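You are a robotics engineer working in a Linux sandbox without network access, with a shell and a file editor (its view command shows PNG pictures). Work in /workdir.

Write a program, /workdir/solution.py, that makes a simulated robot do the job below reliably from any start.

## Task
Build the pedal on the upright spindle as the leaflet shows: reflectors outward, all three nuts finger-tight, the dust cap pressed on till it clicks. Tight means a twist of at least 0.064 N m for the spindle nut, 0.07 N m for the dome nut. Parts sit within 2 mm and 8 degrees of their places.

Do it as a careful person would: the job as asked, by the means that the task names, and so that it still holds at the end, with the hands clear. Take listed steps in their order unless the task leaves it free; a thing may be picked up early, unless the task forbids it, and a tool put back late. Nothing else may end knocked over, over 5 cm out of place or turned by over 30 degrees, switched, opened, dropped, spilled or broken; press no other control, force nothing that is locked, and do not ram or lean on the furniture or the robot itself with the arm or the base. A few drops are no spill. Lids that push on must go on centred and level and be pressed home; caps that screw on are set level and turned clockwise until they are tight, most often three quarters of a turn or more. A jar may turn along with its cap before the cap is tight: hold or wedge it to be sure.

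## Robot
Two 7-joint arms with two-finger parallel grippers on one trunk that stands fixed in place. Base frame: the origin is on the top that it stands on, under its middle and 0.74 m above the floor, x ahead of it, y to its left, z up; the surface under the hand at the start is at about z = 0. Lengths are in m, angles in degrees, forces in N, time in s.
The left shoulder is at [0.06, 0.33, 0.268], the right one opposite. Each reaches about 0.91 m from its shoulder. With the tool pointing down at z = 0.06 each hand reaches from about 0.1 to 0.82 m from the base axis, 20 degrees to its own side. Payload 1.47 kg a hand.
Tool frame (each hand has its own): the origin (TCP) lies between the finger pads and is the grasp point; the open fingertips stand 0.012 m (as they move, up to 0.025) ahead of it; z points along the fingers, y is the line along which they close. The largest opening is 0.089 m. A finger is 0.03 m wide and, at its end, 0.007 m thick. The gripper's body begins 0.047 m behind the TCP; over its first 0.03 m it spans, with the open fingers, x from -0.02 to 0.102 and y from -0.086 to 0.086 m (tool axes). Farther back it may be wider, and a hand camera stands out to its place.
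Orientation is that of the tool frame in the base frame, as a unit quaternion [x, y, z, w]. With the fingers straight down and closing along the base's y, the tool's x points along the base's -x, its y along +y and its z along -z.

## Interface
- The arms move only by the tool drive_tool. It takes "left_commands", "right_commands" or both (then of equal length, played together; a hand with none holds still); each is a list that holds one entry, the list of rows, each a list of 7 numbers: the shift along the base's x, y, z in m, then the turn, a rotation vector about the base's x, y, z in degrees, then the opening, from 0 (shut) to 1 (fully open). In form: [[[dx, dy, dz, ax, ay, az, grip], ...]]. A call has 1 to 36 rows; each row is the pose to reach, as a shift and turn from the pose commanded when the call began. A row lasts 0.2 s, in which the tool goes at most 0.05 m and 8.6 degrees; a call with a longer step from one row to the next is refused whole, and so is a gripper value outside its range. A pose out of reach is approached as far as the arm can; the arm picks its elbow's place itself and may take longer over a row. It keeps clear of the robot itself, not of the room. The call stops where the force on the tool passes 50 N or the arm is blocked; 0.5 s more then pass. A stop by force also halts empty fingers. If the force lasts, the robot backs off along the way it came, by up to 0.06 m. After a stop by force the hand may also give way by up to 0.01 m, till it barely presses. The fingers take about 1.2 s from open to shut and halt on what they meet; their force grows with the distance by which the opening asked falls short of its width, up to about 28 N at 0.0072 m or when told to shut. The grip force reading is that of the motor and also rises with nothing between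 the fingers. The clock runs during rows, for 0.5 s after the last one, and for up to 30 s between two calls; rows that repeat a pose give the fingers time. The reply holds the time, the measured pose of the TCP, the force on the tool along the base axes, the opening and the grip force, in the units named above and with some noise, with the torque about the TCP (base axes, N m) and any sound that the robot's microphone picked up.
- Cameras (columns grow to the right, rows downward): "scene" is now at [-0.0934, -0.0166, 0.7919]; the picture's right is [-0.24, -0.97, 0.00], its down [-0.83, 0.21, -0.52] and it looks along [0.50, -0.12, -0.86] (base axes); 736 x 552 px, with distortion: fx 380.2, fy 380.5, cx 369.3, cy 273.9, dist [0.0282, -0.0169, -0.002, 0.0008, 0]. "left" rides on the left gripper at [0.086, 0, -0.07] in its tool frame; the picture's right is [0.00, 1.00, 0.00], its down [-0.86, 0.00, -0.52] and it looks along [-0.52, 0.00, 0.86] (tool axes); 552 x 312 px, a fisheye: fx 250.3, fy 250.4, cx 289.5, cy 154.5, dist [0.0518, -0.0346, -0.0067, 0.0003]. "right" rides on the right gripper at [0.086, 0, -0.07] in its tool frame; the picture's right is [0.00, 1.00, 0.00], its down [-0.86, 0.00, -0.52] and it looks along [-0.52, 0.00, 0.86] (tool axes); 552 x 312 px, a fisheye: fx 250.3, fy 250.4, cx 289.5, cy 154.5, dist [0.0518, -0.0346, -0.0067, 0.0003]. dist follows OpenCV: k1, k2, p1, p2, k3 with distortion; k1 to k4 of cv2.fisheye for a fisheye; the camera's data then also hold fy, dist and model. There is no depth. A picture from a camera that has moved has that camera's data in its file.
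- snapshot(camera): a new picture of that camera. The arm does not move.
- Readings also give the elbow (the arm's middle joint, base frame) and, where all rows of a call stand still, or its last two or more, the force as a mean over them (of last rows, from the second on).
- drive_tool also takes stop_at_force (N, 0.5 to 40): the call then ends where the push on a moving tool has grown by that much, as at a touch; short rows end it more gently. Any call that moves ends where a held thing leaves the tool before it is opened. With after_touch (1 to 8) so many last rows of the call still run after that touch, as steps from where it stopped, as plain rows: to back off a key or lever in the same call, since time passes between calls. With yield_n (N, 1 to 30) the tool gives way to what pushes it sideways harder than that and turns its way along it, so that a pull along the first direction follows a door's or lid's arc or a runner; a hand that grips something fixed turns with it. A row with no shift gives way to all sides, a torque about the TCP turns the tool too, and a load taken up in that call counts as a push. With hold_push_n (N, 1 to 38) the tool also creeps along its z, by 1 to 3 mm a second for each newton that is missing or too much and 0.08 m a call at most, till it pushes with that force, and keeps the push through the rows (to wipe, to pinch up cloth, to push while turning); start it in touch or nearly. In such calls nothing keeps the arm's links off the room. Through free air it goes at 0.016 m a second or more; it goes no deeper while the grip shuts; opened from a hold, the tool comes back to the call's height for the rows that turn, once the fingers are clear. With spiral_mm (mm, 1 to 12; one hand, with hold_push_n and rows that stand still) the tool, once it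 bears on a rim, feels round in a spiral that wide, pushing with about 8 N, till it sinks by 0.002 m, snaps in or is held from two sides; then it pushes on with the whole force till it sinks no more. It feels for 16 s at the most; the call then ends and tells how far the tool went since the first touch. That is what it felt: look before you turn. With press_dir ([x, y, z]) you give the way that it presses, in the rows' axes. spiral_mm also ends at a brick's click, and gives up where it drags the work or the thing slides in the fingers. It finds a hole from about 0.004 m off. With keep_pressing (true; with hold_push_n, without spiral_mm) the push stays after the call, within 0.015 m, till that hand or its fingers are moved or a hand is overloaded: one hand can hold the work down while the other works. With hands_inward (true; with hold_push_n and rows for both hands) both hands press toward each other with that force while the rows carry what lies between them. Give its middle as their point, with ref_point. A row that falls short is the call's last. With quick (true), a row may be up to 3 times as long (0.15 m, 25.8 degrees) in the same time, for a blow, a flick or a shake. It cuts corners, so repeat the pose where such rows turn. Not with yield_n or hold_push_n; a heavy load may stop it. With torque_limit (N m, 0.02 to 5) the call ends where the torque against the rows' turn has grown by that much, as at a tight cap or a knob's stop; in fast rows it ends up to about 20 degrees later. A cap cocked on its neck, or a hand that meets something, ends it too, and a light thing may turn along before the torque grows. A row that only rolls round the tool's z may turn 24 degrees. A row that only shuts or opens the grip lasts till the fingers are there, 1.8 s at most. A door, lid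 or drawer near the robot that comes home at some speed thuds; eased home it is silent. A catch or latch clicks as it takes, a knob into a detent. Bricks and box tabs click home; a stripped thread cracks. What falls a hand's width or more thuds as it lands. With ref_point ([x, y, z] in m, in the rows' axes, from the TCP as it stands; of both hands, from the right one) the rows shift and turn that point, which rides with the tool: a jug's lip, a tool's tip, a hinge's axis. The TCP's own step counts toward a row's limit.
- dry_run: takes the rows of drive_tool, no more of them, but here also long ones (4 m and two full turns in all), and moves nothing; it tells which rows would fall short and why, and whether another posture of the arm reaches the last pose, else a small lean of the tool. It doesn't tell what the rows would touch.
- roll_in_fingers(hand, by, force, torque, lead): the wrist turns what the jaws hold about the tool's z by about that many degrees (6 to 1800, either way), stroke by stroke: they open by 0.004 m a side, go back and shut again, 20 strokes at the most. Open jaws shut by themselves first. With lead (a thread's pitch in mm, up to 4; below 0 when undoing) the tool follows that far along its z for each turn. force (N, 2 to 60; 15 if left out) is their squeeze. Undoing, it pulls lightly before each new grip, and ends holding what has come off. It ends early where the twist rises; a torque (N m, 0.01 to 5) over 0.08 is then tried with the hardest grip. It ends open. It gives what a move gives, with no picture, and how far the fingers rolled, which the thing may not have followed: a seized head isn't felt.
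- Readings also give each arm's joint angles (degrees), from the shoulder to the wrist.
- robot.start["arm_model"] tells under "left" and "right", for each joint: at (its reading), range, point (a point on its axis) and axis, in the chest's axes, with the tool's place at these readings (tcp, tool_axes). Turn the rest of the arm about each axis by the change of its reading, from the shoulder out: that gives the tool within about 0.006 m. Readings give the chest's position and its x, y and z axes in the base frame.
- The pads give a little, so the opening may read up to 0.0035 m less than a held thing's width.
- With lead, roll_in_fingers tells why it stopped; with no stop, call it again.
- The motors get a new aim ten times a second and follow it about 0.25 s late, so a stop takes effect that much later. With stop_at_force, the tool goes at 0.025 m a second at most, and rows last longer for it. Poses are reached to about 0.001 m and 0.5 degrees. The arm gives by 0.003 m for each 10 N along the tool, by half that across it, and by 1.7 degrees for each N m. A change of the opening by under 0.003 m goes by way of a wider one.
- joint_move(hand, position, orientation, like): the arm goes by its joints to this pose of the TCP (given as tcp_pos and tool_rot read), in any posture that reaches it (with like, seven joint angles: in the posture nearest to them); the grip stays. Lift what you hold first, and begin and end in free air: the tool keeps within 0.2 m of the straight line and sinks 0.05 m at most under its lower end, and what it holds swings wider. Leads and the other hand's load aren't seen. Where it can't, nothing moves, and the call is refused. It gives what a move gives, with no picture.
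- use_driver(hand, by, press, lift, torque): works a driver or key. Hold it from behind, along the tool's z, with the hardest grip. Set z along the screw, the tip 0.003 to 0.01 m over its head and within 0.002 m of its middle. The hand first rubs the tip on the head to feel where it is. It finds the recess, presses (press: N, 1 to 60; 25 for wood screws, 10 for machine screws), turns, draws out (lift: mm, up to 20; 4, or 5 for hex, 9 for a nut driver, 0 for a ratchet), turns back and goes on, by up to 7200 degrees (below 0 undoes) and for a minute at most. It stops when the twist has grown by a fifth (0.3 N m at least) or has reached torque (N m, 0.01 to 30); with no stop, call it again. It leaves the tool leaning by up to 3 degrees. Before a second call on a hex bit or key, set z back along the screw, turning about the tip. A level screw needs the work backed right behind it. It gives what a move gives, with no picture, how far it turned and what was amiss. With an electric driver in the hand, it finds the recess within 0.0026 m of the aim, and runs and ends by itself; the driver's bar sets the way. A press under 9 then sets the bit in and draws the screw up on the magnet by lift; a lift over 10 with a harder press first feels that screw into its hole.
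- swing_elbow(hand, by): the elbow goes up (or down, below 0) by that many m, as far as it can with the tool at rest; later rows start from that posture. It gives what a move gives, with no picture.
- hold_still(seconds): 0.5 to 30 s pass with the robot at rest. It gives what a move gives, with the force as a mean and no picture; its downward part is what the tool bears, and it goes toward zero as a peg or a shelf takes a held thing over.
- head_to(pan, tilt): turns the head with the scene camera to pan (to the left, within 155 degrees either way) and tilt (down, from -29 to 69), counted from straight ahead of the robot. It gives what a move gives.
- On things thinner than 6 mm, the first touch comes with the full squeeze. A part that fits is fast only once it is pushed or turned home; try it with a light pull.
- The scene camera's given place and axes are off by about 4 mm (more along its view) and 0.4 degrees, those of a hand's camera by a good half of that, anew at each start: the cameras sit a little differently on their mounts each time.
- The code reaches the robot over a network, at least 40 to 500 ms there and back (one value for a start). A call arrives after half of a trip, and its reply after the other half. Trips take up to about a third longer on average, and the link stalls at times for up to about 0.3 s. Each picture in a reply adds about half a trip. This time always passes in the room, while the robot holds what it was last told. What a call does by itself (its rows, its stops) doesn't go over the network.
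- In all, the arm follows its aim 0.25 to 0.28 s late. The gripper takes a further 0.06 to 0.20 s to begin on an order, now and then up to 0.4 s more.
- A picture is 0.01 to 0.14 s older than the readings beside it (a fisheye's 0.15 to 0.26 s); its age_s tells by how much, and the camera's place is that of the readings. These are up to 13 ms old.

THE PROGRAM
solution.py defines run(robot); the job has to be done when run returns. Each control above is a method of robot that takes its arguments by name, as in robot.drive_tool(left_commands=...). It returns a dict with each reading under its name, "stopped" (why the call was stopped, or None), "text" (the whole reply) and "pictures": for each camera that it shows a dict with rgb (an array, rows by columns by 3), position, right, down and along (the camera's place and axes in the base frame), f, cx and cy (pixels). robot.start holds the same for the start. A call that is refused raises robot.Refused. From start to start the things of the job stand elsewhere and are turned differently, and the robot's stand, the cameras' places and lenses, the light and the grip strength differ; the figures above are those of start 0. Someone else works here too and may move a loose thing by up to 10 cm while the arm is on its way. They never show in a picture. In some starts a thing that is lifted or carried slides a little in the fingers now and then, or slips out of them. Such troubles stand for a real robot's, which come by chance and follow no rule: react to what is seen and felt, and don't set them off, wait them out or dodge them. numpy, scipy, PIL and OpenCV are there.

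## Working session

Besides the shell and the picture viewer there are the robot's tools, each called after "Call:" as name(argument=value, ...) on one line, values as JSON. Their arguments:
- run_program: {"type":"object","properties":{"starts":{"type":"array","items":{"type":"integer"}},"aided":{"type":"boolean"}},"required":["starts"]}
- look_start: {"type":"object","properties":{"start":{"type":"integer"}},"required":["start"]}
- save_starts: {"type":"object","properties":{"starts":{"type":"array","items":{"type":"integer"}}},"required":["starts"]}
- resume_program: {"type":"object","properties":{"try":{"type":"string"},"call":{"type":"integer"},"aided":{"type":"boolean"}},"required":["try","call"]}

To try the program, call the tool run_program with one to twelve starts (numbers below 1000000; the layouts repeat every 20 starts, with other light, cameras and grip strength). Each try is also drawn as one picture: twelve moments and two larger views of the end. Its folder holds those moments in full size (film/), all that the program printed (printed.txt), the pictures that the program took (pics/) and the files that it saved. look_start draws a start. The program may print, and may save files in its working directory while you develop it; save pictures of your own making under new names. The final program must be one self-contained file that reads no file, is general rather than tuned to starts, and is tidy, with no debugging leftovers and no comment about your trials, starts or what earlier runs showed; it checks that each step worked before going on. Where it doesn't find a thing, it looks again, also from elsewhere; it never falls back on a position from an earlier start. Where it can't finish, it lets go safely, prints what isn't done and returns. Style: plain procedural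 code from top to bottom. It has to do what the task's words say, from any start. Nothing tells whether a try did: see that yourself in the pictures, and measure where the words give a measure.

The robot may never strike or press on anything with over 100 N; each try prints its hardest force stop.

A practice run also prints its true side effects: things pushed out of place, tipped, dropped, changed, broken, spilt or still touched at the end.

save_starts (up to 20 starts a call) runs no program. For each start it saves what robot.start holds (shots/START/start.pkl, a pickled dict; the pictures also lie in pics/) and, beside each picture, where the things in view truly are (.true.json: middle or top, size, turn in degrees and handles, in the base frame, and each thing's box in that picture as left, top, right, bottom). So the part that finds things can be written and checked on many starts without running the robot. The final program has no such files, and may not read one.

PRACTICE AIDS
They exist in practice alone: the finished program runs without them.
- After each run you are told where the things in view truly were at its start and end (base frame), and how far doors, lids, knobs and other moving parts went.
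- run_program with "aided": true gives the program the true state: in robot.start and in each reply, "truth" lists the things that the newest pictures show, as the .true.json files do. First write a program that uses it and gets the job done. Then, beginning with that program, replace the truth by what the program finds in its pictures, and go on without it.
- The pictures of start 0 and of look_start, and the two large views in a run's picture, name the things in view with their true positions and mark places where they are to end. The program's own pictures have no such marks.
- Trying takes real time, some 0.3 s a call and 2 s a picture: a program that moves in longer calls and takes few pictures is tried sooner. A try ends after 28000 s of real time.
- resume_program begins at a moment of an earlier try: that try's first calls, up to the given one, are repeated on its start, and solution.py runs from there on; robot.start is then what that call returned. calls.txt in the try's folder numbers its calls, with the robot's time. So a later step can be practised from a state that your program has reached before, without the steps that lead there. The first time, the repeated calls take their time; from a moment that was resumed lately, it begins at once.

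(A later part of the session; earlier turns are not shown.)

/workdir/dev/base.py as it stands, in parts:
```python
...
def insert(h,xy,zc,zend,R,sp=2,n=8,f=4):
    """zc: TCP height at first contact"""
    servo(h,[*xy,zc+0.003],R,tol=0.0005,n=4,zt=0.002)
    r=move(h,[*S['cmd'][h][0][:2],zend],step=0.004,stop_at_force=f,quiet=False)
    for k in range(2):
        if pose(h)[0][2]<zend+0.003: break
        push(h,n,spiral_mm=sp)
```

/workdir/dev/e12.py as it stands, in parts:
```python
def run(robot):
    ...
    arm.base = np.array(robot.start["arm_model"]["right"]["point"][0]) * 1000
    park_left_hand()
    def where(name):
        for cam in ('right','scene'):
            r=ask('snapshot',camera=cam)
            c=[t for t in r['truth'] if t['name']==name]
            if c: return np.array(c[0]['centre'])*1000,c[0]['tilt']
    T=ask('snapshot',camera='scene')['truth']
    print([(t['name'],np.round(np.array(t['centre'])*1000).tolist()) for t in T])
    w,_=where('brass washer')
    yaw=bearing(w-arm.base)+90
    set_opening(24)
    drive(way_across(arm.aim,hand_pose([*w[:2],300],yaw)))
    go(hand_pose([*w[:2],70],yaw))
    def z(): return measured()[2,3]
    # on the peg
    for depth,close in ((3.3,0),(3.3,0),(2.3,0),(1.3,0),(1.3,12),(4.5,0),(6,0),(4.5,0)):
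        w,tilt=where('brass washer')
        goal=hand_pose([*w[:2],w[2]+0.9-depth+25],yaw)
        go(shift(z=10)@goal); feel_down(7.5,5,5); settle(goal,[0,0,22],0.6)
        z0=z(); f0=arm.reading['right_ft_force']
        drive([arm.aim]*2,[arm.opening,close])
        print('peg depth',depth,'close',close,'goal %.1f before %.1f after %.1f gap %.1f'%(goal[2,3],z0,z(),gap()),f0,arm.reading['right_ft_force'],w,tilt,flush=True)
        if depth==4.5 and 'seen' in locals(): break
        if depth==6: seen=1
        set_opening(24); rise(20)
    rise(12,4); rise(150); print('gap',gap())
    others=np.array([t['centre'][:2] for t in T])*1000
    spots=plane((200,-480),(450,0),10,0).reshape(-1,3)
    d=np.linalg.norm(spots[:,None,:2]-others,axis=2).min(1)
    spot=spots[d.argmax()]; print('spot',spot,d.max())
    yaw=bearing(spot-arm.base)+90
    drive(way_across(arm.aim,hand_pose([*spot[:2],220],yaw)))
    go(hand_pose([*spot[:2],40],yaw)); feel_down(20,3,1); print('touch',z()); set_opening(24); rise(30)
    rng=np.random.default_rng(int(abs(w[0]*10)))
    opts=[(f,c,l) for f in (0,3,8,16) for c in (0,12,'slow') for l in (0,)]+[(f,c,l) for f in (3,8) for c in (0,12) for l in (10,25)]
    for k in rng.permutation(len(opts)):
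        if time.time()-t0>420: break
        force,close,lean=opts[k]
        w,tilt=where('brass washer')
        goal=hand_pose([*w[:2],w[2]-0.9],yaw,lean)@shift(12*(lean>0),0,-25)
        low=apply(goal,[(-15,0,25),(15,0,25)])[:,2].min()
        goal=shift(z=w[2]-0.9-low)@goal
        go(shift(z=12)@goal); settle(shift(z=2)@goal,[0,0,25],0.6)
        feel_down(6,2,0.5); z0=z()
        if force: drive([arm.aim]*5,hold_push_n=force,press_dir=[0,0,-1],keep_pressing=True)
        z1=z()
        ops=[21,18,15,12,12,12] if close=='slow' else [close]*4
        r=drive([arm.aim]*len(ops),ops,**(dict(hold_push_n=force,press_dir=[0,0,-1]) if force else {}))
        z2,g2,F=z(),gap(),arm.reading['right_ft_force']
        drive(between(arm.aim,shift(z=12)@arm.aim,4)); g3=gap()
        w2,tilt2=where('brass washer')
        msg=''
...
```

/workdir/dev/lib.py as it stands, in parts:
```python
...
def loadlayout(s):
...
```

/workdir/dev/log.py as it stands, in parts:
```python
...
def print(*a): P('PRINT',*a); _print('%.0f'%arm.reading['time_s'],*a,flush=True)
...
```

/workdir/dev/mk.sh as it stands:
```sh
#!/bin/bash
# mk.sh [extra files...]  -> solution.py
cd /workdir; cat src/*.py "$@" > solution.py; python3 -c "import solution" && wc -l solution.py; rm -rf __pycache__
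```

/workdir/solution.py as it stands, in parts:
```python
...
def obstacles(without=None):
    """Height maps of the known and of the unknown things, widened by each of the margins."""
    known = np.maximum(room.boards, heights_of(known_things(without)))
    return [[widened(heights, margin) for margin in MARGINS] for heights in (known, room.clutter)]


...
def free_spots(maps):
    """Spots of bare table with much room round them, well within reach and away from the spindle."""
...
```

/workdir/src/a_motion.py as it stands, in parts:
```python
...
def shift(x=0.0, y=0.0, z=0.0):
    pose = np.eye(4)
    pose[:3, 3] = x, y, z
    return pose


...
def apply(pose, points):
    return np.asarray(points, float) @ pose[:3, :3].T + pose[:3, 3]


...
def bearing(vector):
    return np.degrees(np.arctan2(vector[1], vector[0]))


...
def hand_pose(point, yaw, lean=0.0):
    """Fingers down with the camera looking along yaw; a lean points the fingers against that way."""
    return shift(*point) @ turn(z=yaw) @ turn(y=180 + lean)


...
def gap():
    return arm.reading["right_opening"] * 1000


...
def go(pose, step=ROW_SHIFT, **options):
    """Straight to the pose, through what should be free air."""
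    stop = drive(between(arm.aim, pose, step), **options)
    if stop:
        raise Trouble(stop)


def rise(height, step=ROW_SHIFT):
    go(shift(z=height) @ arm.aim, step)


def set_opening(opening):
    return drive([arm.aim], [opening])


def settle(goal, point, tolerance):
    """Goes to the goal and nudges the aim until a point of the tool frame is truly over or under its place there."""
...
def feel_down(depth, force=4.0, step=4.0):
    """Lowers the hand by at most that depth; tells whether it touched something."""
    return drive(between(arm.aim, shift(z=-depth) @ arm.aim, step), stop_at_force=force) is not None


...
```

Call:
run_program(starts=[8,0,2,4], aided=true)

```text
start 8: the program crashed; ended at 96 s after 79 calls; force stops 0; side effects: lamp seal is still touched; pedal washer is still touched; picture: runs/026_start8/film.png
truly, at the start (base frame, m): large bearing middle [0.312, 0.047, 0.025], turned -91.0 degrees; pedal barrel middle [0.473, -0.026, 0.052], turned 59.0 degrees; small bearing middle [0.311, -0.021, 0.025], turned -91.0 degrees; brass washer middle [0.372, 0.045, 0.023], turned -91.0 degrees; pedal end plate middle [0.317, -0.257, 0.019], turned -108.0 degrees; rubber tread middle [0.426, -0.136, 0.031], turned 162.0 degrees; amber reflector middle [0.359, -0.304, 0.041], turned -18.0 degrees; rubber tread middle [0.488, -0.291, 0.012], turned -8.0 degrees; amber reflector middle [0.379, -0.243, 0.041], turned -18.0 degrees; spindle nut middle [0.371, -0.023, 0.025], turned -91.0 degrees; dust cap middle [0.241, -0.128, 0.01], turned 140.0 degrees; dome nut middle [0.186, -0.092, 0.007], turned 100.0 degrees; dome nut middle [0.487, -0.201, 0.007], turned 167.0 degrees; spoke guard middle [0.451, 0.16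, 0.077], turned -90.0 degrees; peg board middle [0.348, -0.267, 0.012], turned -108.0 degrees; shiny twenty-eight-tooth sprocket middle [0.403, 0.16, 0.065], turned -90.0 degrees
truly, at the end (base frame, m): large bearing middle [0.319, 0.058, 0.025], turned -95.0 degrees; pedal barrel middle [0.475, -0.023, 0.052], turned 55.0 degrees; small bearing middle [0.314, -0.01, 0.025], turned -94.0 degrees; brass washer middle [0.205, -0.481, 0.024], turned 160.0 degrees; pedal end plate middle [0.317, -0.257, 0.019], turned -108.0 degrees; rubber tread middle [0.426, -0.136, 0.031], turned 162.0 degrees; amber reflector middle [0.359, -0.304, 0.041], turned -18.0 degrees; rubber tread middle [0.488, -0.291, 0.012], turned -8.0 degrees; amber reflector middle [0.379, -0.243, 0.041], turned -18.0 degrees; spindle nut middle [0.374, -0.014, 0.025], turned -95.0 degrees; dust cap middle [0.241, -0.128, 0.01], turned 140.0 degrees; dome nut middle [0.186, -0.092, 0.007], turned 100.0 degrees; dome nut middle [0.487, -0.201, 0.007], turned 167.0 degrees; white seal middle [0.185, -0.505, 0.019], turned -90.0 degrees; ribbed board middle [0.149, -0.505, 0.009], turned -90.0 degrees; circuit board middle [0.101, -0.471, 0.023], turned -90.0 degrees
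[('large bearing', [312.0, 47.0, 25.0]), ('pedal barrel', [473.0, -26.0, 52.0]), ('small bearing', [311.0, -21.0, 25.0]), ('brass washer', [372.0, 45.0, 23.0]), ('pedal end plate', [317.0, -257.0, 19.0]), ('rubber tread', [426.0, -136.0, 31.0]), ('amber reflector', [359.0, -304.0, 41.0]), ('rubber tread', [488.0, -291.0, 12.0]), ('amber reflector', [379.0, -243.0, 41.0]), ('spindle nut', [371.0, -23.0, 25.0]), ('dust cap', [241.0, -128.0, 10.0]), ('dome nut', [186.0, -92.0, 7.0]), ('dome nut', [487.0, -201.0, 7.0]), ('lockring', [253.0, 450.0, 7.0]), ('axle end cap', [253.0, 370.0, 10.0]), ('peg board', [348.0, -267.0, 12.0])]
peg depth 3.3 close 0 goal 45.6 before 44.6 after 44.7 gap 15.3 [0.4, -0.2, -0.4] [0.8, 0.2, -0.5] [372.  45.  23.] 0
peg depth 3.3 close 0 goal 45.6 before 45.8 after 45.7 gap 15.1 [0.5, 0.2, 0.3] [-0.4, 0.2, 0.2] [372.  45.  23.] 0
peg depth 2.3 close 0 goal 46.6 before 47.3 after 48.7 gap 0.1 [0.3, 0.3, 0.0] [-0.6, -0.8, 4.0] [372.  45.  23.] 0
peg depth 1.3 close 0 goal 47.6 before 47.4 after 49.4 gap 0.2 [0.7, -0.2, -0.2] [-0.8, -0.6, 4.8] [376.  50.  23.] 0
peg depth 1.3 close 12 goal 47.6 before 47.5 after 48.5 gap 12.2 [0.5, 0.0, -0.2] [0.1, 0.3, 3.3] [379.  53.  23.] 0
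peg depth 4.5 close 0 goal 44.4 before 44.0 after 43.9 gap 15.4 [0.4, 0.1, 0.0] [-0.2, 0.1, 0.7] [379.  54.  23.] 0
peg depth 6 close 0 goal 42.9 before 42.4 after 42.5 gap 15.0 [0.8, 0.2, -0.7] [0.6, -0.1, 0.0] [379.  54.  23.] 0
peg depth 4.5 close 0 goal 44.4 before 43.8 after 43.5 gap 15.3 [-0.6, 0.3, -0.5] [-0.4, 0.9, 0.1] [380.  54.  23.] 0
gap 15.299999999999999
spot [ 200. -480.    0.] 237.1855813492886
Traceback (most recent call last):
  File "solution.py", line 2132, in run
    go(hand_pose([*spot[:2],40],yaw)); feel_down(20,3,1); print('touch',z()); set_opening(24); rise(30)
    ~~^^^^^^^^^^^^^^^^^^^^^^^^^^^^^^^
  File "solution.py", line 186, in go
    raise Trouble(stop)
<run_path>.Trouble: the hand fell short

start 0: the program crashed; ended at 106 s after 81 calls; force stops 1, the hardest at 50 N; side effects: pedal board is still touched; pedal barrel is still touched; picture: runs/026_start0/film.png
truly, at the start (base frame, m): large bearing middle [0.286, 0.059, 0.025], turned -90.0 degrees; pedal barrel middle [0.42, 0.025, 0.052], turned -90.0 degrees; small bearing middle [0.286, -0.009, 0.025], turned -90.0 degrees; brass washer middle [0.346, 0.059, 0.023], turned -90.0 degrees; pedal end plate middle [0.295, -0.258, 0.019], turned -87.0 degrees; rubber tread middle [0.486, -0.225, 0.031], turned -55.0 degrees; amber reflector middle [0.35, -0.287, 0.041], turned 3.0 degrees; rubber tread middle [0.453, -0.128, 0.031], turned 159.0 degrees; amber reflector middle [0.347, -0.223, 0.041], turned 3.0 degrees; spindle nut middle [0.346, -0.009, 0.025], turned -90.0 degrees; dust cap middle [0.24, -0.089, 0.01], turned 60.0 degrees; dome nut middle [0.362, -0.359, 0.007], turned 98.0 degrees; dome nut middle [0.501, -0.139, 0.007], turned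 -40.0 degrees; spoke guard middle [0.451, 0.16, 0.077], turned -90.0 degrees; shiny twenty-eight-tooth sprocket middle [0.403, 0.16, 0.065], turned -90.0 degrees; shiny sixteen-tooth sprocket middle [0.354, 0.16, 0.041], turned -90.0 degrees
truly, at the end (base frame, m): large bearing middle [0.219, -0.406, 0.029], turned -148.0 degrees; pedal barrel middle [0.246, -0.519, 0.072], turned -99.0 degrees; small bearing middle [0.163, -0.428, 0.03], turned 102.0 degrees; brass washer middle [0.23, -0.445, 0.028], turned 163.0 degrees; pedal end plate middle [0.295, -0.258, 0.019], turned -87.0 degrees; rubber tread middle [0.486, -0.225, 0.031], turned -55.0 degrees; amber reflector middle [0.35, -0.287, 0.041], turned 3.0 degrees; rubber tread middle [0.453, -0.128, 0.031], turned 159.0 degrees; amber reflector middle [0.347, -0.223, 0.041], turned 3.0 degrees; spindle nut middle [0.181, -0.467, 0.044], turned -169.0 degrees; dust cap middle [0.24, -0.089, 0.01], turned 60.0 degrees; dome nut middle [0.362, -0.359, 0.007], turned 98.0 degrees; dome nut middle [0.501, -0.139, 0.007], turned -40.0 degrees; peg board middle [0.216, -0.464, 0.037], turned -155.0 degrees; white seal middle [0.185, -0.541, 0.02], turned -95.0 degrees; ribbed board middle [0.148, -0.506, 0.009], turned -90.0 degrees
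[('large bearing', [286.0, 59.0, 25.0]), ('pedal barrel', [420.0, 25.0, 52.0]), ('small bearing', [286.0, -9.0, 25.0]), ('brass washer', [346.0, 59.0, 23.0]), ('pedal end plate', [295.0, -258.0, 19.0]), ('rubber tread', [486.0, -225.0, 31.0]), ('amber reflector', [350.0, -287.0, 41.0]), ('rubber tread', [453.0, -128.0, 31.0]), ('amber reflector', [347.0, -223.0, 41.0]), ('spindle nut', [346.0, -9.0, 25.0]), ('dust cap', [240.0, -89.0, 10.0]), ('dome nut', [362.0, -359.0, 7.0]), ('dome nut', [501.0, -139.0, 7.0]), ('lockring', [253.0, 450.0, 7.0]), ('axle end cap', [253.0, 370.0, 10.0]), ('peg board', [353.0, 538.0, 15.0])]
peg depth 3.3 close 0 goal 45.6 before 44.2 after 44.1 gap 14.9 [0.5, 0.5, 0.3] [-0.2, 0.1, -0.3] [346.  59.  23.] 0
peg depth 3.3 close 0 goal 45.6 before 46.3 after 51.1 gap 0.0 [0.0, -0.2, 0.2] [-0.3, -0.2, 0.5] [346.  59.  23.] 0
peg depth 2.3 close 0 goal 40.6 before 39.6 after 39.9 gap 13.2 [0.2, 0.2, -0.9] [-0.1, 0.5, 0.3] [339.  53.  17.] 90
peg depth 1.3 close 0 goal 41.6 before 41.1 after 41.2 gap 13.4 [-0.5, 0.4, 0.5] [-0.1, 0.5, 1.1] [336.  48.  17.] 90
peg depth 1.3 close 12 goal 41.6 before 41.6 after 41.9 gap 13.3 [-0.1, -0.3, 1.1] [-0.2, 0.8, 1.0] [333.  43.  17.] 90
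peg depth 4.5 close 0 goal 38.4 before 37.7 after 37.8 gap 13.3 [0.3, 0.9, 0.0] [0.4, 0.1, 1.4] [330.  38.  17.] 90
peg depth 6 close 0 goal 36.9 before 37.9 after 37.9 gap 13.2 [-0.3, -0.4, 0.4] [0.5, 0.1, 0.2] [327.  33.  17.] 90
peg depth 4.5 close 0 goal 38.4 before 37.5 after 37.8 gap 13.4 [-0.1, -0.1, 0.8] [0.0, 0.0, -0.6] [324.  28.  17.] 90
gap 12.8
spot [ 200. -480.    0.] 202.20039564748632
Traceback (most recent call last):
  File "solution.py", line 2132, in run
    go(hand_pose([*spot[:2],40],yaw)); feel_down(20,3,1); print('touch',z()); set_opening(24); rise(30)
    ~~^^^^^^^^^^^^^^^^^^^^^^^^^^^^^^^
  File "solution.py", line 186, in go
    raise Trouble(stop)
<run_path>.Trouble: stopped in row 5 (right hand): the force on the tool passed its limit at 50 N (the readings are from after the stop); the commanded pose is now the measured one

start 2: the program crashed; ended at 73 s after 69 calls; force stops 0; side effects: pedal washer is still touched; spoke guard is still touched; picture: runs/026_start2/film.png
truly, at the start (base frame, m): large bearing middle [0.233, -0.06, 0.025], turned -84.0 degrees; pedal barrel middle [0.427, -0.255, 0.042], turned 81.0 degrees; small bearing middle [0.24, -0.128, 0.025], turned -84.0 degrees; brass washer middle [0.293, -0.054, 0.023], turned -84.0 degrees; pedal end plate middle [0.274, -0.386, 0.019], turned -90.0 degrees; rubber tread middle [0.128, -0.441, 0.031], turned 73.0 degrees; amber reflector middle [0.328, -0.418, 0.041], turned 0.0 degrees; rubber tread middle [0.365, -0.266, 0.031], turned -23.0 degrees; amber reflector middle [0.328, -0.354, 0.041], turned 0.0 degrees; spindle nut middle [0.3, -0.122, 0.025], turned -84.0 degrees; dust cap middle [0.125, -0.077, 0.01], turned -81.0 degrees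; dome nut middle [0.19, -0.275, 0.007], turned -63.0 degrees; dome nut middle [0.304, -0.263, 0.013], turned 100.0 degrees; spoke guard middle [0.401, 0.06, 0.077], turned -90.0 degrees; shiny twenty-eight-tooth sprocket middle [0.353, 0.06, 0.065], turned -90.0 degrees; peg board middle [0.306, -0.386, 0.012], turned -90.0 degrees
truly, at the end (base frame, m): large bearing middle [0.234, -0.06, 0.025], turned -85.0 degrees; pedal barrel middle [0.427, -0.255, 0.042], turned 81.0 degrees; small bearing middle [0.24, -0.127, 0.025], turned -85.0 degrees; brass washer middle [0.444, -0.005, 0.033], turned -86.0 degrees; pedal end plate middle [0.274, -0.386, 0.019], turned -90.0 degrees; rubber tread middle [0.128, -0.441, 0.031], turned 73.0 degrees; amber reflector middle [0.328, -0.418, 0.041], turned 0.0 degrees; rubber tread middle [0.365, -0.266, 0.031], turned -23.0 degrees; amber reflector middle [0.328, -0.354, 0.041], turned 0.0 degrees; spindle nut middle [0.3, -0.122, 0.025], turned -85.0 degrees; dust cap middle [0.125, -0.077, 0.01], turned -81.0 degrees; dome nut middle [0.19, -0.275, 0.007], turned -63.0 degrees; dome nut middle [0.304, -0.263, 0.013], turned 100.0 degrees; spoke guard middle [0.403, 0.06, 0.077], turned -90.0 degrees; shiny twenty-eight-tooth sprocket middle [0.353, 0.06, 0.065], turned -90.0 degrees; shiny sixteen-tooth sprocket middle [0.304, 0.06, 0.041], turned -90.0 degrees
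[('large bearing', [233.0, -60.0, 25.0]), ('pedal barrel', [427.0, -255.0, 42.0]), ('small bearing', [240.0, -128.0, 25.0]), ('brass washer', [293.0, -54.0, 23.0]), ('pedal end plate', [274.0, -386.0, 19.0]), ('rubber tread', [128.0, -441.0, 31.0]), ('amber reflector', [328.0, -418.0, 41.0]), ('rubber tread', [365.0, -266.0, 31.0]), ('amber reflector', [328.0, -354.0, 41.0]), ('spindle nut', [300.0, -122.0, 25.0]), ('dust cap', [125.0, -77.0, 10.0]), ('dome nut', [190.0, -275.0, 7.0]), ('dome nut', [304.0, -263.0, 13.0]), ('peg board', [303.0, 438.0, 15.0]), ('lockring', [203.0, 350.0, 7.0]), ('peg board', [306.0, -386.0, 12.0])]
peg depth 3.3 close 0 goal 45.6 before 45.4 after 45.4 gap 15.2 [1.2, 0.3, 0.2] [-0.9, -0.1, 0.4] [293. -54.  23.] 0
peg depth 3.3 close 0 goal 45.6 before 45.0 after 45.1 gap 15.1 [0.3, -0.1, 0.1] [0.1, 0.2, 0.4] [293. -54.  23.] 0
peg depth 2.3 close 0 goal 46.6 before 46.0 after 45.9 gap 15.2 [0.1, 0.0, 0.2] [-0.9, -0.4, -0.5] [293. -54.  23.] 0
peg depth 1.3 close 0 goal 47.6 before 48.2 after 49.3 gap 0.2 [0.6, 0.8, -0.1] [-3.4, -1.6, 8.6] [293. -54.  23.] 0
peg depth 1.3 close 12 goal 47.6 before 48.1 after 48.4 gap 11.7 [-0.4, 0.3, 0.3] [-0.2, -1.3, 2.0] [294. -53.  23.] 0
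peg depth 4.5 close 0 goal 44.4 before 44.7 after 44.9 gap 15.3 [0.4, 0.1, 0.8] [-0.5, -0.3, -0.2] [293. -54.  23.] 0
peg depth 6 close 0 goal 42.9 before 43.3 after 43.1 gap 15.1 [0.2, 0.0, 1.1] [-0.2, 0.5, -0.7] [293. -54.  23.] 0
peg depth 4.5 close 0 goal 44.4 before 43.3 after 43.3 gap 15.2 [0.5, 0.4, -0.3] [0.3, -0.8, 0.0] [293. -55.  23.] 0
gap 15.2
spot [440. -10.   0.] 153.44380078712857
Traceback (most recent call last):
  File "solution.py", line 2132, in run
    go(hand_pose([*spot[:2],40],yaw)); feel_down(20,3,1); print('touch',z()); set_opening(24); rise(30)
    ~~^^^^^^^^^^^^^^^^^^^^^^^^^^^^^^^
  File "solution.py", line 186, in go
    raise Trouble(stop)
<run_path>.Trouble: the hand fell short

start 4: the program crashed; ended at 85 s after 80 calls; force stops 0; side effects: lamp seal was pushed out of place; lamp seal is still touched; picture: runs/026_start4/film.png
truly, at the start (base frame, m): large bearing middle [0.286, 0.009, 0.025], turned -90.0 degrees; pedal barrel middle [0.421, -0.196, 0.042], turned -92.0 degrees; small bearing middle [0.286, -0.059, 0.025], turned -90.0 degrees; brass washer middle [0.346, 0.009, 0.023], turned -90.0 degrees; pedal end plate middle [0.228, -0.341, 0.019], turned -86.0 degrees; rubber tread middle [0.471, -0.416, 0.031], turned 33.0 degrees; amber reflector middle [0.284, -0.369, 0.041], turned 4.0 degrees; rubber tread middle [0.252, -0.18, 0.031], turned -49.0 degrees; amber reflector middle [0.28, -0.305, 0.041], turned 4.0 degrees; spindle nut middle [0.346, -0.059, 0.025], turned -90.0 degrees; dust cap middle [0.173, -0.103, 0.01], turned 151.0 degrees; dome nut middle [0.319, -0.123, 0.007], turned 27.0 degrees; dome nut middle [0.185, -0.175, 0.007], turned 55.0 degrees; peg board middle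 [0.26, -0.339, 0.012], turned -86.0 degrees; shiny twenty-eight-tooth sprocket middle [0.403, 0.11, 0.065], turned -90.0 degrees; spoke guard middle [0.451, 0.11, 0.077], turned -90.0 degrees
truly, at the end (base frame, m): large bearing middle [0.289, 0.012, 0.025], turned -91.0 degrees; pedal barrel middle [0.421, -0.196, 0.042], turned -92.0 degrees; small bearing middle [0.289, -0.055, 0.025], turned -91.0 degrees; brass washer middle [0.2, -0.48, 0.001], turned 163.0 degrees; pedal end plate middle [0.228, -0.341, 0.019], turned -86.0 degrees; rubber tread middle [0.471, -0.416, 0.031], turned 33.0 degrees; amber reflector middle [0.284, -0.369, 0.041], turned 4.0 degrees; rubber tread middle [0.252, -0.18, 0.031], turned -49.0 degrees; amber reflector middle [0.28, -0.305, 0.041], turned 4.0 degrees; dust cap middle [0.173, -0.103, 0.01], turned 151.0 degrees; dome nut middle [0.185, -0.175, 0.007], turned 55.0 degrees; white seal middle [0.186, -0.553, 0.036], turned -90.0 degrees; ribbed board middle [0.149, -0.556, 0.009], turned -91.0 degrees; circuit board middle [0.102, -0.522, 0.023], turned -91.0 degrees; red reflector middle [0.101, -0.585, 0.022], turned -91.0 degrees; peg board middle [0.26, -0.339, 0.012], turned -86.0 degrees
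[('large bearing', [286.0, 9.0, 25.0]), ('pedal barrel', [421.0, -196.0, 42.0]), ('small bearing', [286.0, -59.0, 25.0]), ('brass washer', [346.0, 9.0, 23.0]), ('pedal end plate', [228.0, -341.0, 19.0]), ('rubber tread', [471.0, -416.0, 31.0]), ('amber reflector', [284.0, -369.0, 41.0]), ('rubber tread', [252.0, -180.0, 31.0]), ('amber reflector', [280.0, -305.0, 41.0]), ('spindle nut', [346.0, -59.0, 25.0]), ('dust cap', [173.0, -103.0, 10.0]), ('dome nut', [319.0, -123.0, 7.0]), ('dome nut', [185.0, -175.0, 7.0]), ('peg board', [260.0, -339.0, 12.0]), ('lockring', [253.0, 400.0, 7.0]), ('peg board', [353.0, 488.0, 15.0])]
peg depth 3.3 close 0 goal 45.6 before 46.5 after 50.4 gap 0.0 [0.8, -0.4, -1.0] [-0.1, 0.0, 0.6] [346.   9.  23.] 0
peg depth 3.3 close 0 goal 45.6 before 45.6 after 45.6 gap 15.3 [-0.3, 0.4, -0.1] [0.2, 0.4, -0.9] [348.  11.  23.] 0
peg depth 2.3 close 0 goal 46.6 before 47.7 after 49.3 gap 0.3 [0.7, 0.8, 0.4] [-1.1, -0.6, 4.4] [348.  11.  23.] 0
peg depth 1.3 close 0 goal 47.6 before 48.7 after 49.1 gap 0.0 [-0.2, -0.8, 0.2] [-0.2, 0.0, 0.9] [349.  12.  23.] 0
peg depth 1.3 close 12 goal 47.6 before 48.1 after 48.6 gap 9.6 [0.6, 0.6, 0.1] [-0.2, -0.4, 1.6] [349.  13.  23.] 0
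peg depth 4.5 close 0 goal 45.4 before 45.4 after 46.9 gap 8.4 [0.5, -0.5, -0.3] [0.3, 0.5, 3.3] [348.  11.  24.] 20
peg depth 6 close 0 goal 42.9 before 43.6 after 43.5 gap 14.8 [0.0, -0.8, 0.5] [-0.3, 0.3, 0.2] [349.  12.  23.] 0
peg depth 4.5 close 0 goal 44.4 before 45.1 after 45.3 gap 15.3 [-0.1, -1.0, -0.8] [0.2, 0.7, 0.1] [349.  12.  23.] 0
gap 15.299999999999999
spot [ 200. -480.    0.] 139.20129309744217
touch 37.900000000000006
Traceback (most recent call last):
  File "solution.py", line 2142, in run
    go(shift(z=12)@goal); settle(shift(z=2)@goal,[0,0,25],0.6)
                          ~~~~~~^^^^^^^^^^^^^^^^^^^^^^^^^^^^^^
  File "solution.py", line 199, in settle
    go(goal, 20)
    ~~^^^^^^^^^^
  File "solution.py", line 186, in go
    raise Trouble(stop)
<run_path>.Trouble: the hand fell short
```

```bash
cd /workdir; grep -n "def " dev/lib.py; sed -n '/def loadlayout/,/^def /p' dev/lib.py; ls data | head; ls shots | head -3; ls shots/0 shots/0/pics
```

```text
5:def save(name,im,sc=1):
9:def tile(ims,cols):
16:def dataset(s,n=None):
28:def overlay(v,things,centre,w=60,px=300,blockers=()):
40:def rv(P): return Rotation.from_matrix(P[:3,:3]).as_rotvec(degrees=True)
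41:def subshape(shape,test):
43:def dims(V,shape,P,test,c=(0,0,0),iso=False,usez=True,reaches=(2.5,2,1.5,1.2),blockers=()):
46:    def placed(a,b,z):
51:def mkpart(d):
53:def loadview(run,n):
61:def loadstate(run,n):
73:def nearpart(x,y): return min(room.parts,key=lambda p:np.linalg.norm(middle_of(p)[:2]-(x,y)))
74:def showmaps(p,r=60):
77:def loadlayout(s):
def loadlayout(s):
    global proven_route
    d=pickle.load(open(f'/workdir/data/state{s}.pkl','rb'))
    room.parts=[mkpart(p) for p in d['parts']]; room.built=[]; room.boards,room.clutter=d['boards'],d['clutter']; room.stand=room.pedal=d['stand']; room.leaflets=d['leaflets']
    room.holders=[]; arm.base=np.array([60.,-330,0]); arm.held=None
    for peg,p in d['holders']:
        own=[q for q in room.parts if np.linalg.norm(q.pose[:2,3]-p[:2,3])<3]
        room.holders.append((PEG if peg else REFLECTOR_HOLDER,p,own[0] if own else 0))
    T=hand_pose([350,-300,300],0); arm.aim=T; arm.opening=89
    arm.reading={'right_tcp_pos':T[:3,3]/1000,'right_tool_rot':Rotation.from_matrix(T[:3,:3]).as_quat(),'right_joint angles':[0,0,0,0,0,0,-175+wrap(bearing(T[:3,3]-arm.base))*0],'right_opening':0.089}
    proven_route=lambda *a:True
cal0.pkl
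cal1.pkl
cal10.pkl
cal11.pkl
cal12.pkl
cal13.pkl
cal14.pkl
cal15.pkl
cal16.pkl
cal17.pkl
0
1
10
shots/0:
pics
start.pkl

shots/0/pics:
000_left.json
000_left.png
000_left.true.json
000_right.json
000_right.png
000_right.true.json
000_scene.json
000_scene.png
000_scene.true.json
```

```bash
cd /workdir; cp solution.py /tmp/exp.py; dev/mk.sh dev/log.py >/dev/null; cat > dev/t48.py <<'EOF'
exec(open('/workdir/dev/lib.py').read())
for s in (0,2,4,8):
    loadlayout(s)
    print(s,[(int(a),b[:2].tolist()) for a,b in free_spots(obstacles())[:3]])
EOF
head -4 dev/lib.py; export OMP_NUM_THREADS=1 OPENBLAS_NUM_THREADS=1; python3 dev/t48.py
```

```text
import glob,pickle,sys,os,time
from PIL import Image
from scipy.optimize import least_squares
exec(''.join(open(f).read() for f in sorted(glob.glob('/workdir/src/*.py'))))
0 [(90, [132.0, -154.0]), (90, [132.0, -122.0]), (90, [134.0, 88.0])]
2 [(76, [478.0, -470.0]), (72, [478.0, -438.0]), (69, [144.0, -158.0])]
4 [(90, [132.0, 88.0]), (86, [172.0, 4.0]), (86, [152.0, 56.0])]
8 [(90, [132.0, 88.0]), (90, [156.0, 56.0]), (90, [170.0, 24.0])]
```

```bash
cd /workdir; python3 - <<'EOF'
s=open('dev/e12.py').read()
a=s.index("    # on the peg"); b=s.index("    yaw=bearing(spot")
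s=s[:a]+'''    goal=hand_pose([*w[:2],43.5],yaw)
    go(shift(z=10)@goal); feel_down(7.5,5,5); settle(goal,[0,0,22],0.6); set_opening(0)
    rise(12,4); rise(150); print('gap',gap())
    spot=np.array({59:(150,-150),-54:(460,-460),9:(172,4),45:(170,24)}[round(w[1])]+(0,),float)
'''+s[b:]
s=s.replace("    print([(t['name'],np.round(np.array(t['centre'])*1000).tolist()) for t in T])\n","")
s=s.replace("settle(shift(z=2)@goal,[0,0,25],0.6)","settle(shift(z=3)@goal,[0,0,25],0.6)").replace("feel_down(6,2,0.5)","feel_down(7,2,0.5)")
s=s.replace("goal=hand_pose([*w[:2],w[2]-0.9],yaw,lean)@shift(12*(lean>0),0,-25)","goal=hand_pose([*w[:2],w[2]-0.9],yaw,lean)@shift(13*(lean>0),0,-25)")
open('dev/e12.py','w').write(s)
EOF
python3 - <<'EOF'
import sys; sys.path.insert(0,'/workdir')
exec(''.join(open(f).read() for f in sorted(__import__('glob').glob('/workdir/src/*.py'))))
P=hand_pose([0,0,0],0,25)@shift(13,0,-25)
print(apply(P,[(-15,0,25),(15,0,25),(-13,0,25)]))
EOF
cd /workdir; dev/mk.sh dev/e12.py
```

```text
[[  1.81261557   0.          -0.84523652]
 [-25.37661804   0.          11.83331133]
 [  0.           0.           0.        ]]
2143 solution.py
```

Call:
run_program(starts=[8,0,2,4], aided=true)

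```text
start 8: the program ran to its end; ended at 318 s after 248 calls; force stops 0; side effects: none; picture: runs/027_start8/film.png
truly, at the start (base frame, m): large bearing middle [0.312, 0.047, 0.025], turned -91.0 degrees; pedal barrel middle [0.473, -0.026, 0.052], turned 59.0 degrees; small bearing middle [0.311, -0.021, 0.025], turned -91.0 degrees; brass washer middle [0.372, 0.045, 0.023], turned -91.0 degrees; pedal end plate middle [0.317, -0.257, 0.019], turned -108.0 degrees; rubber tread middle [0.426, -0.136, 0.031], turned 162.0 degrees; amber reflector middle [0.359, -0.304, 0.041], turned -18.0 degrees; rubber tread middle [0.488, -0.291, 0.012], turned -8.0 degrees; amber reflector middle [0.379, -0.243, 0.041], turned -18.0 degrees; spindle nut middle [0.371, -0.023, 0.025], turned -91.0 degrees; dust cap middle [0.241, -0.128, 0.01], turned 140.0 degrees; dome nut middle [0.186, -0.092, 0.007], turned 100.0 degrees; dome nut middle [0.487, -0.201, 0.007], turned 167.0 degrees; spoke guard middle [0.451, 0.16, 0.077], turned -90.0 degrees; peg board middle [0.348, -0.267, 0.012], turned -108.0 degrees; shiny twenty-eight-tooth sprocket middle [0.403, 0.16, 0.065], turned -90.0 degrees
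truly, at the end (base frame, m): large bearing middle [0.312, 0.047, 0.025], turned -91.0 degrees; pedal barrel middle [0.473, -0.026, 0.052], turned 59.0 degrees; small bearing middle [0.311, -0.021, 0.025], turned -91.0 degrees; brass washer middle [0.182, 0.03, 0.001], turned -65.0 degrees; pedal end plate middle [0.317, -0.257, 0.019], turned -108.0 degrees; rubber tread middle [0.426, -0.136, 0.031], turned 162.0 degrees; amber reflector middle [0.359, -0.304, 0.041], turned -18.0 degrees; rubber tread middle [0.488, -0.291, 0.012], turned -8.0 degrees; amber reflector middle [0.379, -0.243, 0.041], turned -18.0 degrees; spindle nut middle [0.371, -0.023, 0.025], turned -91.0 degrees; dust cap middle [0.241, -0.128, 0.01], turned 140.0 degrees; dome nut middle [0.186, -0.092, 0.007], turned 100.0 degrees; shiny twelve-tooth sprocket middle [0.257, 0.162, 0.033], turned -90.0 degrees; shiny twenty-tooth sprocket middle [0.306, 0.16, 0.049], turned -90.0 degrees; peg board middle [0.383, 0.011, 0.019], turned -91.0 degrees; shiny sixteen-tooth sprocket middle [0.354, 0.16, 0.041], turned -90.0 degrees
gap 14.8
touch 25.3
F 3 close 0 lean 25 | touch 0.2 pushed 0.2 shut 0.8 gap 0.0 Fz 1.4 | lifted gap 0.0 [-1. -6.  0.] 0 
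F 8 close slow lean 0 | touch 0.2 pushed 0.1 shut 1.4 gap 12.0 Fz 8.0 | lifted gap 11.6 [0. 0. 0.] 0 
F 3 close 12 lean 0 | touch 0.1 pushed 0.2 shut 1.6 gap 11.8 Fz 3.3 | lifted gap 11.3 [0. 1. 0.] 0 
F 8 close 0 lean 10 | touch 0.1 pushed -0.1 shut 0.7 gap 0.0 Fz 8.8 | lifted gap 0.0 [2. 1. 0.] 0 
F 16 close 0 lean 0 | touch 0.1 pushed -0.1 shut 0.8 gap 0.0 Fz 0.7 | lifted gap 0.0 [0. 3. 0.] 0 
F 3 close 0 lean 10 | touch 0.3 pushed 0.2 shut 0.9 gap 0.0 Fz 3.1 | lifted gap 0.0 [1. 0. 0.] 0 
F 3 close 0 lean 0 | touch 0.1 pushed -0.0 shut 0.8 gap 0.2 Fz 3.2 | lifted gap 0.2 [0. 1. 0.] 0 
F 3 close 12 lean 10 | touch 0.1 pushed 0.1 shut 0.9 gap 12.5 Fz 3.1 | lifted gap 11.5 [ 0. -1.  0.] 0 
F 16 close slow lean 0 | touch 0.3 pushed 0.1 shut 1.8 gap 11.9 Fz 0.4 | lifted gap 11.9 [1. 2. 0.] 0 
F 3 close 12 lean 25 | touch 0.2 pushed 0.2 shut 1.0 gap 11.9 Fz 2.4 | lifted gap 15.0 [2. 0. 0.] 0 
F 8 close 12 lean 0 | touch -0.0 pushed -0.0 shut 1.2 gap 12.4 Fz 7.6 | lifted gap 11.7 [0. 0. 0.] 0 
F 16 close 12 lean 0 | touch -0.1 pushed -0.1 shut 1.4 gap 12.5 Fz 17.2 | lifted gap 11.3 [0. 1. 0.] 0 
F 8 close 12 lean 25 | touch 0.1 pushed -0.2 shut 0.0 gap 12.2 Fz 1.7 | lifted gap 12.2 [ 3. -1.  0.] 0 
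F 0 close slow lean 0 | touch 0.2 pushed 0.2 shut 1.6 gap 8.5 Fz 4.1 | lifted gap 11.6 [0. 0. 0.] 0 
F 0 close 12 lean 0 | touch 0.3 pushed 0.3 shut 1.5 gap 11.7 Fz 3.1 | lifted gap 11.7 [ 0. -1.  0.] 0 
F 8 close 0 lean 25 | touch -0.1 pushed -0.2 shut 0.5 gap 0.0 Fz 6.9 | lifted gap 0.0 [1. 1. 0.] 0 
F 8 close 12 lean 10 | touch 0.4 pushed 0.2 shut 0.3 gap 14.1 Fz 7.3 | lifted gap 15.2 [1. 1. 0.] 0 
F 3 close slow lean 0 | touch 0.4 pushed 0.3 shut 1.7 gap 11.7 Fz 0.2 | lifted gap 11.7 [0. 0. 0.] 0 
F 0 close 0 lean 0 | touch 0.1 pushed 0.1 shut 1.0 gap 0.0 Fz 2.0 | lifted gap 0.0 [1. 2. 0.] 0 
F 8 close 0 lean 0 | touch 0.2 pushed 0.2 shut 0.7 gap 0.0 Fz 10.6 | lifted gap 0.0 [1. 1. 0.] 0

start 0: the program ran to its end; ended at 303 s after 256 calls; force stops 1, the hardest at 50 N; side effects: none; picture: runs/027_start0/film.png
truly, at the start (base frame, m): large bearing middle [0.286, 0.059, 0.025], turned -90.0 degrees; pedal barrel middle [0.42, 0.025, 0.052], turned -90.0 degrees; small bearing middle [0.286, -0.009, 0.025], turned -90.0 degrees; brass washer middle [0.346, 0.059, 0.023], turned -90.0 degrees; pedal end plate middle [0.295, -0.258, 0.019], turned -87.0 degrees; rubber tread middle [0.486, -0.225, 0.031], turned -55.0 degrees; amber reflector middle [0.35, -0.287, 0.041], turned 3.0 degrees; rubber tread middle [0.453, -0.128, 0.031], turned 159.0 degrees; amber reflector middle [0.347, -0.223, 0.041], turned 3.0 degrees; spindle nut middle [0.346, -0.009, 0.025], turned -90.0 degrees; dust cap middle [0.24, -0.089, 0.01], turned 60.0 degrees; dome nut middle [0.362, -0.359, 0.007], turned 98.0 degrees; dome nut middle [0.501, -0.139, 0.007], turned -40.0 degrees; spoke guard middle [0.451, 0.16, 0.077], turned -90.0 degrees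; shiny twenty-eight-tooth sprocket middle [0.403, 0.16, 0.065], turned -90.0 degrees; shiny sixteen-tooth sprocket middle [0.354, 0.16, 0.041], turned -90.0 degrees
truly, at the end (base frame, m): large bearing middle [0.286, 0.059, 0.025], turned -90.0 degrees; pedal barrel middle [0.42, 0.025, 0.052], turned -90.0 degrees; small bearing middle [0.286, -0.009, 0.025], turned -90.0 degrees; brass washer middle [0.157, -0.143, 0.001], turned -83.0 degrees; pedal end plate middle [0.295, -0.258, 0.019], turned -87.0 degrees; rubber tread middle [0.486, -0.225, 0.031], turned -55.0 degrees; amber reflector middle [0.35, -0.287, 0.041], turned 3.0 degrees; rubber tread middle [0.453, -0.128, 0.031], turned 159.0 degrees; amber reflector middle [0.347, -0.223, 0.041], turned 3.0 degrees; spindle nut middle [0.346, -0.009, 0.025], turned -90.0 degrees; dust cap middle [0.24, -0.089, 0.01], turned 60.0 degrees; dome nut middle [0.362, -0.359, 0.007], turned 98.0 degrees; dome nut middle [0.501, -0.139, 0.007], turned -40.0 degrees; peg board middle [0.327, -0.256, 0.012], turned -87.0 degrees; peg board middle [0.358, 0.025, 0.019], turned -90.0 degrees; shiny twelve-tooth sprocket middle [0.257, 0.162, 0.033], turned -90.0 degrees
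gap 14.8
touch 25.0
F 0 close 12 lean 0 | touch 0.4 pushed 0.4 shut 1.5 gap 12.0 Fz 4.7 | lifted gap 12.0 [0. 0. 0.] 0 
F 8 close 0 lean 25 | touch 0.2 pushed 0.1 shut 0.2 gap 0.0 Fz 7.8 | lifted gap 0.0 [1. 0. 0.] 0 
F 3 close 0 lean 0 | touch 0.1 pushed 0.1 shut 0.7 gap 0.2 Fz 3.5 | lifted gap 0.2 [0. 0. 0.] 0 
F 8 close 12 lean 10 | touch 0.1 pushed -0.0 shut 0.1 gap 14.5 Fz 8.2 | lifted gap 14.5 [ 0.  0. 10.] 0 HELD under tip by 2.3 gap 14.5
F 0 close slow lean 0 | touch 0.2 pushed 0.2 shut 1.4 gap 11.8 Fz 4.4 | lifted gap 11.8 [1. 1. 0.] 0 
F 16 close slow lean 0 | touch 0.2 pushed 0.1 shut 0.1 gap 13.2 Fz 17.1 | lifted gap 12.3 [1. 1. 0.] 0 
F 8 close 0 lean 0 | touch 0.2 pushed 0.2 shut 0.8 gap 0.3 Fz 11.2 | lifted gap 0.3 [0. 0. 0.] 0 
F 3 close 12 lean 10 | touch 0.2 pushed 0.1 shut 0.1 gap 14.3 Fz 3.4 | lifted gap 14.3 [ 0.  1. 10.] 0 HELD under tip by 2.6 gap 14.3
F 16 close 12 lean 0 | touch 0.4 pushed -0.1 shut 1.1 gap 12.5 Fz 15.7 | lifted gap 12.2 [1. 1. 0.] 0 
F 16 close 0 lean 0 | touch 0.1 pushed -0.0 shut 0.7 gap 0.1 Fz 0.8 | lifted gap 0.1 [1. 2. 0.] 0 
F 8 close 12 lean 25 | touch 0.2 pushed 0.2 shut 1.1 gap 11.9 Fz 2.4 | lifted gap 11.9 [-1. -4.  0.] 0 
F 3 close 0 lean 10 | touch 0.1 pushed 0.1 shut 0.1 gap 14.2 Fz 3.3 | lifted gap 13.9 [ 1.  0. 11.] 0 HELD under tip by 3.0 gap 14.3
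F 0 close 0 lean 0 | touch 0.1 pushed 0.1 shut 0.7 gap 0.0 Fz 2.4 | lifted gap 0.0 [0. 0. 0.] 0 
F 8 close slow lean 0 | touch 0.1 pushed -0.0 shut 1.3 gap 11.4 Fz 8.3 | lifted gap 11.4 [1. 1. 0.] 0 
F 8 close 12 lean 0 | touch 0.1 pushed -0.0 shut 1.3 gap 10.1 Fz 9.5 | lifted gap 11.7 [1. 2. 0.] 0 
F 3 close 12 lean 0 | touch 0.2 pushed 0.2 shut 1.6 gap 11.3 Fz 4.3 | lifted gap 11.9 [0. 1. 0.] 0 
F 3 close 12 lean 25 | touch 0.2 pushed 0.1 shut 0.2 gap 14.0 Fz 5.1 | lifted gap 14.0 [ 1.  0. 10.] 0 HELD under tip by 4.3 gap 14.0
F 3 close 0 lean 25 | touch -0.1 pushed 0.1 shut 0.1 gap 14.5 Fz 0.3 | lifted gap 14.5 [-1. -1. 12.] 0 HELD under tip by 3.8 gap 14.5
F 8 close 0 lean 10 | touch 0.1 pushed -0.0 shut -0.0 gap 14.2 Fz 6.7 | lifted gap 14.2 [-1.  0. 10.] 0 HELD under tip by 2.9 gap 14.2
F 3 close slow lean 0 | touch 0.1 pushed 0.1 shut 1.7 gap 11.8 Fz 1.5 | lifted gap 11.8 [0. 0. 0.] 0

start 2: the program ran to its end; ended at 294 s after 253 calls; force stops 0; side effects: rear lamp leaflet was pushed out of place; picture: runs/027_start2/film.png
truly, at the start (base frame, m): large bearing middle [0.233, -0.06, 0.025], turned -84.0 degrees; pedal barrel middle [0.427, -0.255, 0.042], turned 81.0 degrees; small bearing middle [0.24, -0.128, 0.025], turned -84.0 degrees; brass washer middle [0.293, -0.054, 0.023], turned -84.0 degrees; pedal end plate middle [0.274, -0.386, 0.019], turned -90.0 degrees; rubber tread middle [0.128, -0.441, 0.031], turned 73.0 degrees; amber reflector middle [0.328, -0.418, 0.041], turned 0.0 degrees; rubber tread middle [0.365, -0.266, 0.031], turned -23.0 degrees; amber reflector middle [0.328, -0.354, 0.041], turned 0.0 degrees; spindle nut middle [0.3, -0.122, 0.025], turned -84.0 degrees; dust cap middle [0.125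, -0.077, 0.01], turned -81.0 degrees; dome nut middle [0.19, -0.275, 0.007], turned -63.0 degrees; dome nut middle [0.304, -0.263, 0.013], turned 100.0 degrees; spoke guard middle [0.401, 0.06, 0.077], turned -90.0 degrees; shiny twenty-eight-tooth sprocket middle [0.353, 0.06, 0.065], turned -90.0 degrees; peg board middle [0.306, -0.386, 0.012], turned -90.0 degrees
truly, at the end (base frame, m): large bearing middle [0.233, -0.06, 0.025], turned -84.0 degrees; pedal barrel middle [0.427, -0.255, 0.042], turned 81.0 degrees; small bearing middle [0.24, -0.128, 0.025], turned -84.0 degrees; brass washer middle [0.465, -0.467, 0.001], turned -149.0 degrees; pedal end plate middle [0.274, -0.386, 0.019], turned -90.0 degrees; rubber tread middle [0.128, -0.441, 0.031], turned 73.0 degrees; amber reflector middle [0.328, -0.418, 0.041], turned 0.0 degrees; rubber tread middle [0.365, -0.266, 0.031], turned -23.0 degrees; amber reflector middle [0.328, -0.354, 0.041], turned 0.0 degrees; spindle nut middle [0.3, -0.122, 0.025], turned -84.0 degrees; dust cap middle [0.125, -0.077, 0.01], turned -81.0 degrees; dome nut middle [0.19, -0.275, 0.007], turned -63.0 degrees; dome nut middle [0.304, -0.263, 0.013], turned 100.0 degrees; peg board middle [0.306, -0.386, 0.012], turned -90.0 degrees; leaflet middle [0.451, -0.761, 0.133], turned -103.0 degrees; leaflet middle [0.568, -0.15, 0.133], turned -92.0 degrees
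gap 15.4
touch 37.400000000000006
F 16 close 0 lean 0 | touch 2.5 pushed -0.2 shut 0.6 gap 0.1 Fz 14.2 | lifted gap 0.1 [2. 0. 0.] 0 
F 3 close 12 lean 10 | touch 0.2 pushed 0.2 shut 0.5 gap 14.2 Fz 3.3 | lifted gap 12.4 [0. 0. 0.] 0 
F 8 close 0 lean 10 | touch 0.2 pushed -0.0 shut 0.2 gap 0.2 Fz 6.4 | lifted gap 0.2 [ 0. -1.  0.] 0 
F 8 close 0 lean 0 | touch 0.3 pushed 0.2 shut 0.8 gap 0.1 Fz 6.8 | lifted gap 0.1 [0. 1. 0.] 0 
F 8 close 12 lean 0 | touch 0.1 pushed 0.1 shut 1.5 gap 11.1 Fz 8.6 | lifted gap 12.4 [ 1. -1.  0.] 0 
F 8 close 0 lean 25 | touch -0.1 pushed 0.0 shut 0.4 gap 0.1 Fz 8.1 | lifted gap 0.1 [1. 0. 0.] 0 
F 16 close slow lean 0 | touch 0.4 pushed -0.1 shut 0.6 gap 13.2 Fz 12.1 | lifted gap 12.0 [ 3. -2.  0.] 0 
F 3 close 12 lean 0 | touch 0.2 pushed 0.2 shut 1.5 gap 12.5 Fz 1.7 | lifted gap 12.5 [-1.  0.  0.] 0 
F 0 close 12 lean 0 | touch 0.8 pushed 0.8 shut 1.7 gap 12.5 Fz 2.9 | lifted gap 12.1 [0. 0. 0.] 0 
F 3 close 0 lean 0 | touch 0.3 pushed 0.1 shut 0.7 gap 0.0 Fz 2.6 | lifted gap 0.0 [0. 0. 0.] 0 
F 0 close 0 lean 0 | touch 0.3 pushed 0.3 shut 0.9 gap 0.2 Fz 1.9 | lifted gap 0.2 [0. 0. 0.] 0 
F 3 close 0 lean 25 | touch 0.2 pushed 0.2 shut 0.5 gap 0.2 Fz 2.8 | lifted gap 0.2 [1. 0. 0.] 0 
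F 16 close 12 lean 0 | touch 0.7 pushed 0.1 shut 0.9 gap 13.4 Fz 16.7 | lifted gap 11.9 [ 1. -1.  0.] 0 
F 3 close slow lean 0 | touch 0.1 pushed 0.2 shut 1.6 gap 10.8 Fz 1.0 | lifted gap 12.0 [-1.  1.  0.] 0 
F 8 close 12 lean 10 | touch 0.1 pushed -0.0 shut 0.1 gap 14.4 Fz 6.6 | lifted gap 11.3 [ 0. -1.  0.] 0 
F 3 close 12 lean 25 | touch 0.1 pushed 0.1 shut 0.2 gap 13.5 Fz 2.9 | lifted gap 11.8 [-1.  0.  0.] 0 
F 0 close slow lean 0 | touch 0.1 pushed 0.1 shut 1.5 gap 10.8 Fz 3.2 | lifted gap 11.6 [0. 0. 0.] 0 
F 8 close slow lean 0 | touch 0.2 pushed 0.2 shut 1.5 gap 10.7 Fz 7.9 | lifted gap 12.5 [ 0. -1.  0.] 0 
F 3 close 0 lean 10 | touch -0.0 pushed -0.1 shut 0.4 gap 0.0 Fz 2.8 | lifted gap 0.0 [0. 0. 0.] 0 
F 8 close 12 lean 25 | touch 0.2 pushed 0.1 shut 0.2 gap 13.8 Fz 9.5 | lifted gap 11.6 [ 0. -1.  0.] 0

start 4: the program crashed; ended at 52 s after 38 calls; force stops 0; side effects: none; picture: runs/027_start4/film.png
truly, at the start (base frame, m): large bearing middle [0.286, 0.009, 0.025], turned -90.0 degrees; pedal barrel middle [0.421, -0.196, 0.042], turned -92.0 degrees; small bearing middle [0.286, -0.059, 0.025], turned -90.0 degrees; brass washer middle [0.346, 0.009, 0.023], turned -90.0 degrees; pedal end plate middle [0.228, -0.341, 0.019], turned -86.0 degrees; rubber tread middle [0.471, -0.416, 0.031], turned 33.0 degrees; amber reflector middle [0.284, -0.369, 0.041], turned 4.0 degrees; rubber tread middle [0.252, -0.18, 0.031], turned -49.0 degrees; amber reflector middle [0.28, -0.305, 0.041], turned 4.0 degrees; spindle nut middle [0.346, -0.059, 0.025], turned -90.0 degrees; dust cap middle [0.173, -0.103, 0.01], turned 151.0 degrees; dome nut middle [0.319, -0.123, 0.007], turned 27.0 degrees; dome nut middle [0.185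, -0.175, 0.007], turned 55.0 degrees; peg board middle [0.26, -0.339, 0.012], turned -86.0 degrees; shiny twenty-eight-tooth sprocket middle [0.403, 0.11, 0.065], turned -90.0 degrees; spoke guard middle [0.451, 0.11, 0.077], turned -90.0 degrees
truly, at the end (base frame, m): large bearing middle [0.285, 0.009, 0.025], turned -90.0 degrees; pedal barrel middle [0.421, -0.196, 0.042], turned -92.0 degrees; small bearing middle [0.285, -0.059, 0.025], turned -90.0 degrees; pedal end plate middle [0.228, -0.341, 0.019], turned -86.0 degrees; rubber tread middle [0.471, -0.416, 0.031], turned 33.0 degrees; amber reflector middle [0.284, -0.369, 0.041], turned 4.0 degrees; rubber tread middle [0.252, -0.18, 0.031], turned -49.0 degrees; amber reflector middle [0.28, -0.305, 0.041], turned 4.0 degrees; spindle nut middle [0.345, -0.059, 0.025], turned -90.0 degrees; dust cap middle [0.173, -0.103, 0.01], turned 151.0 degrees; dome nut middle [0.319, -0.123, 0.007], turned 27.0 degrees; dome nut middle [0.185, -0.175, 0.007], turned 55.0 degrees; shiny twelve-tooth sprocket middle [0.257, 0.112, 0.033], turned -90.0 degrees; shiny twenty-tooth sprocket middle [0.306, 0.11, 0.049], turned -90.0 degrees; peg board middle [0.357, -0.025, 0.019], turned -90.0 degrees; slotted block middle [0.353, 0.11, 0.011], turned -90.0 degrees
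gap 15.5
touch 25.4
F 0 close 12 lean 0 | touch -0.1 pushed -0.1 shut 1.4 gap 11.1 Fz 4.5 | lifted gap 12.1 [0. 1. 0.] 0 
Traceback (most recent call last):
  File "solution.py", line 2137, in run
    w2,tilt2=where('brass washer')
    ^^^^^^^^
TypeError: cannot unpack non-iterable NoneType object
```

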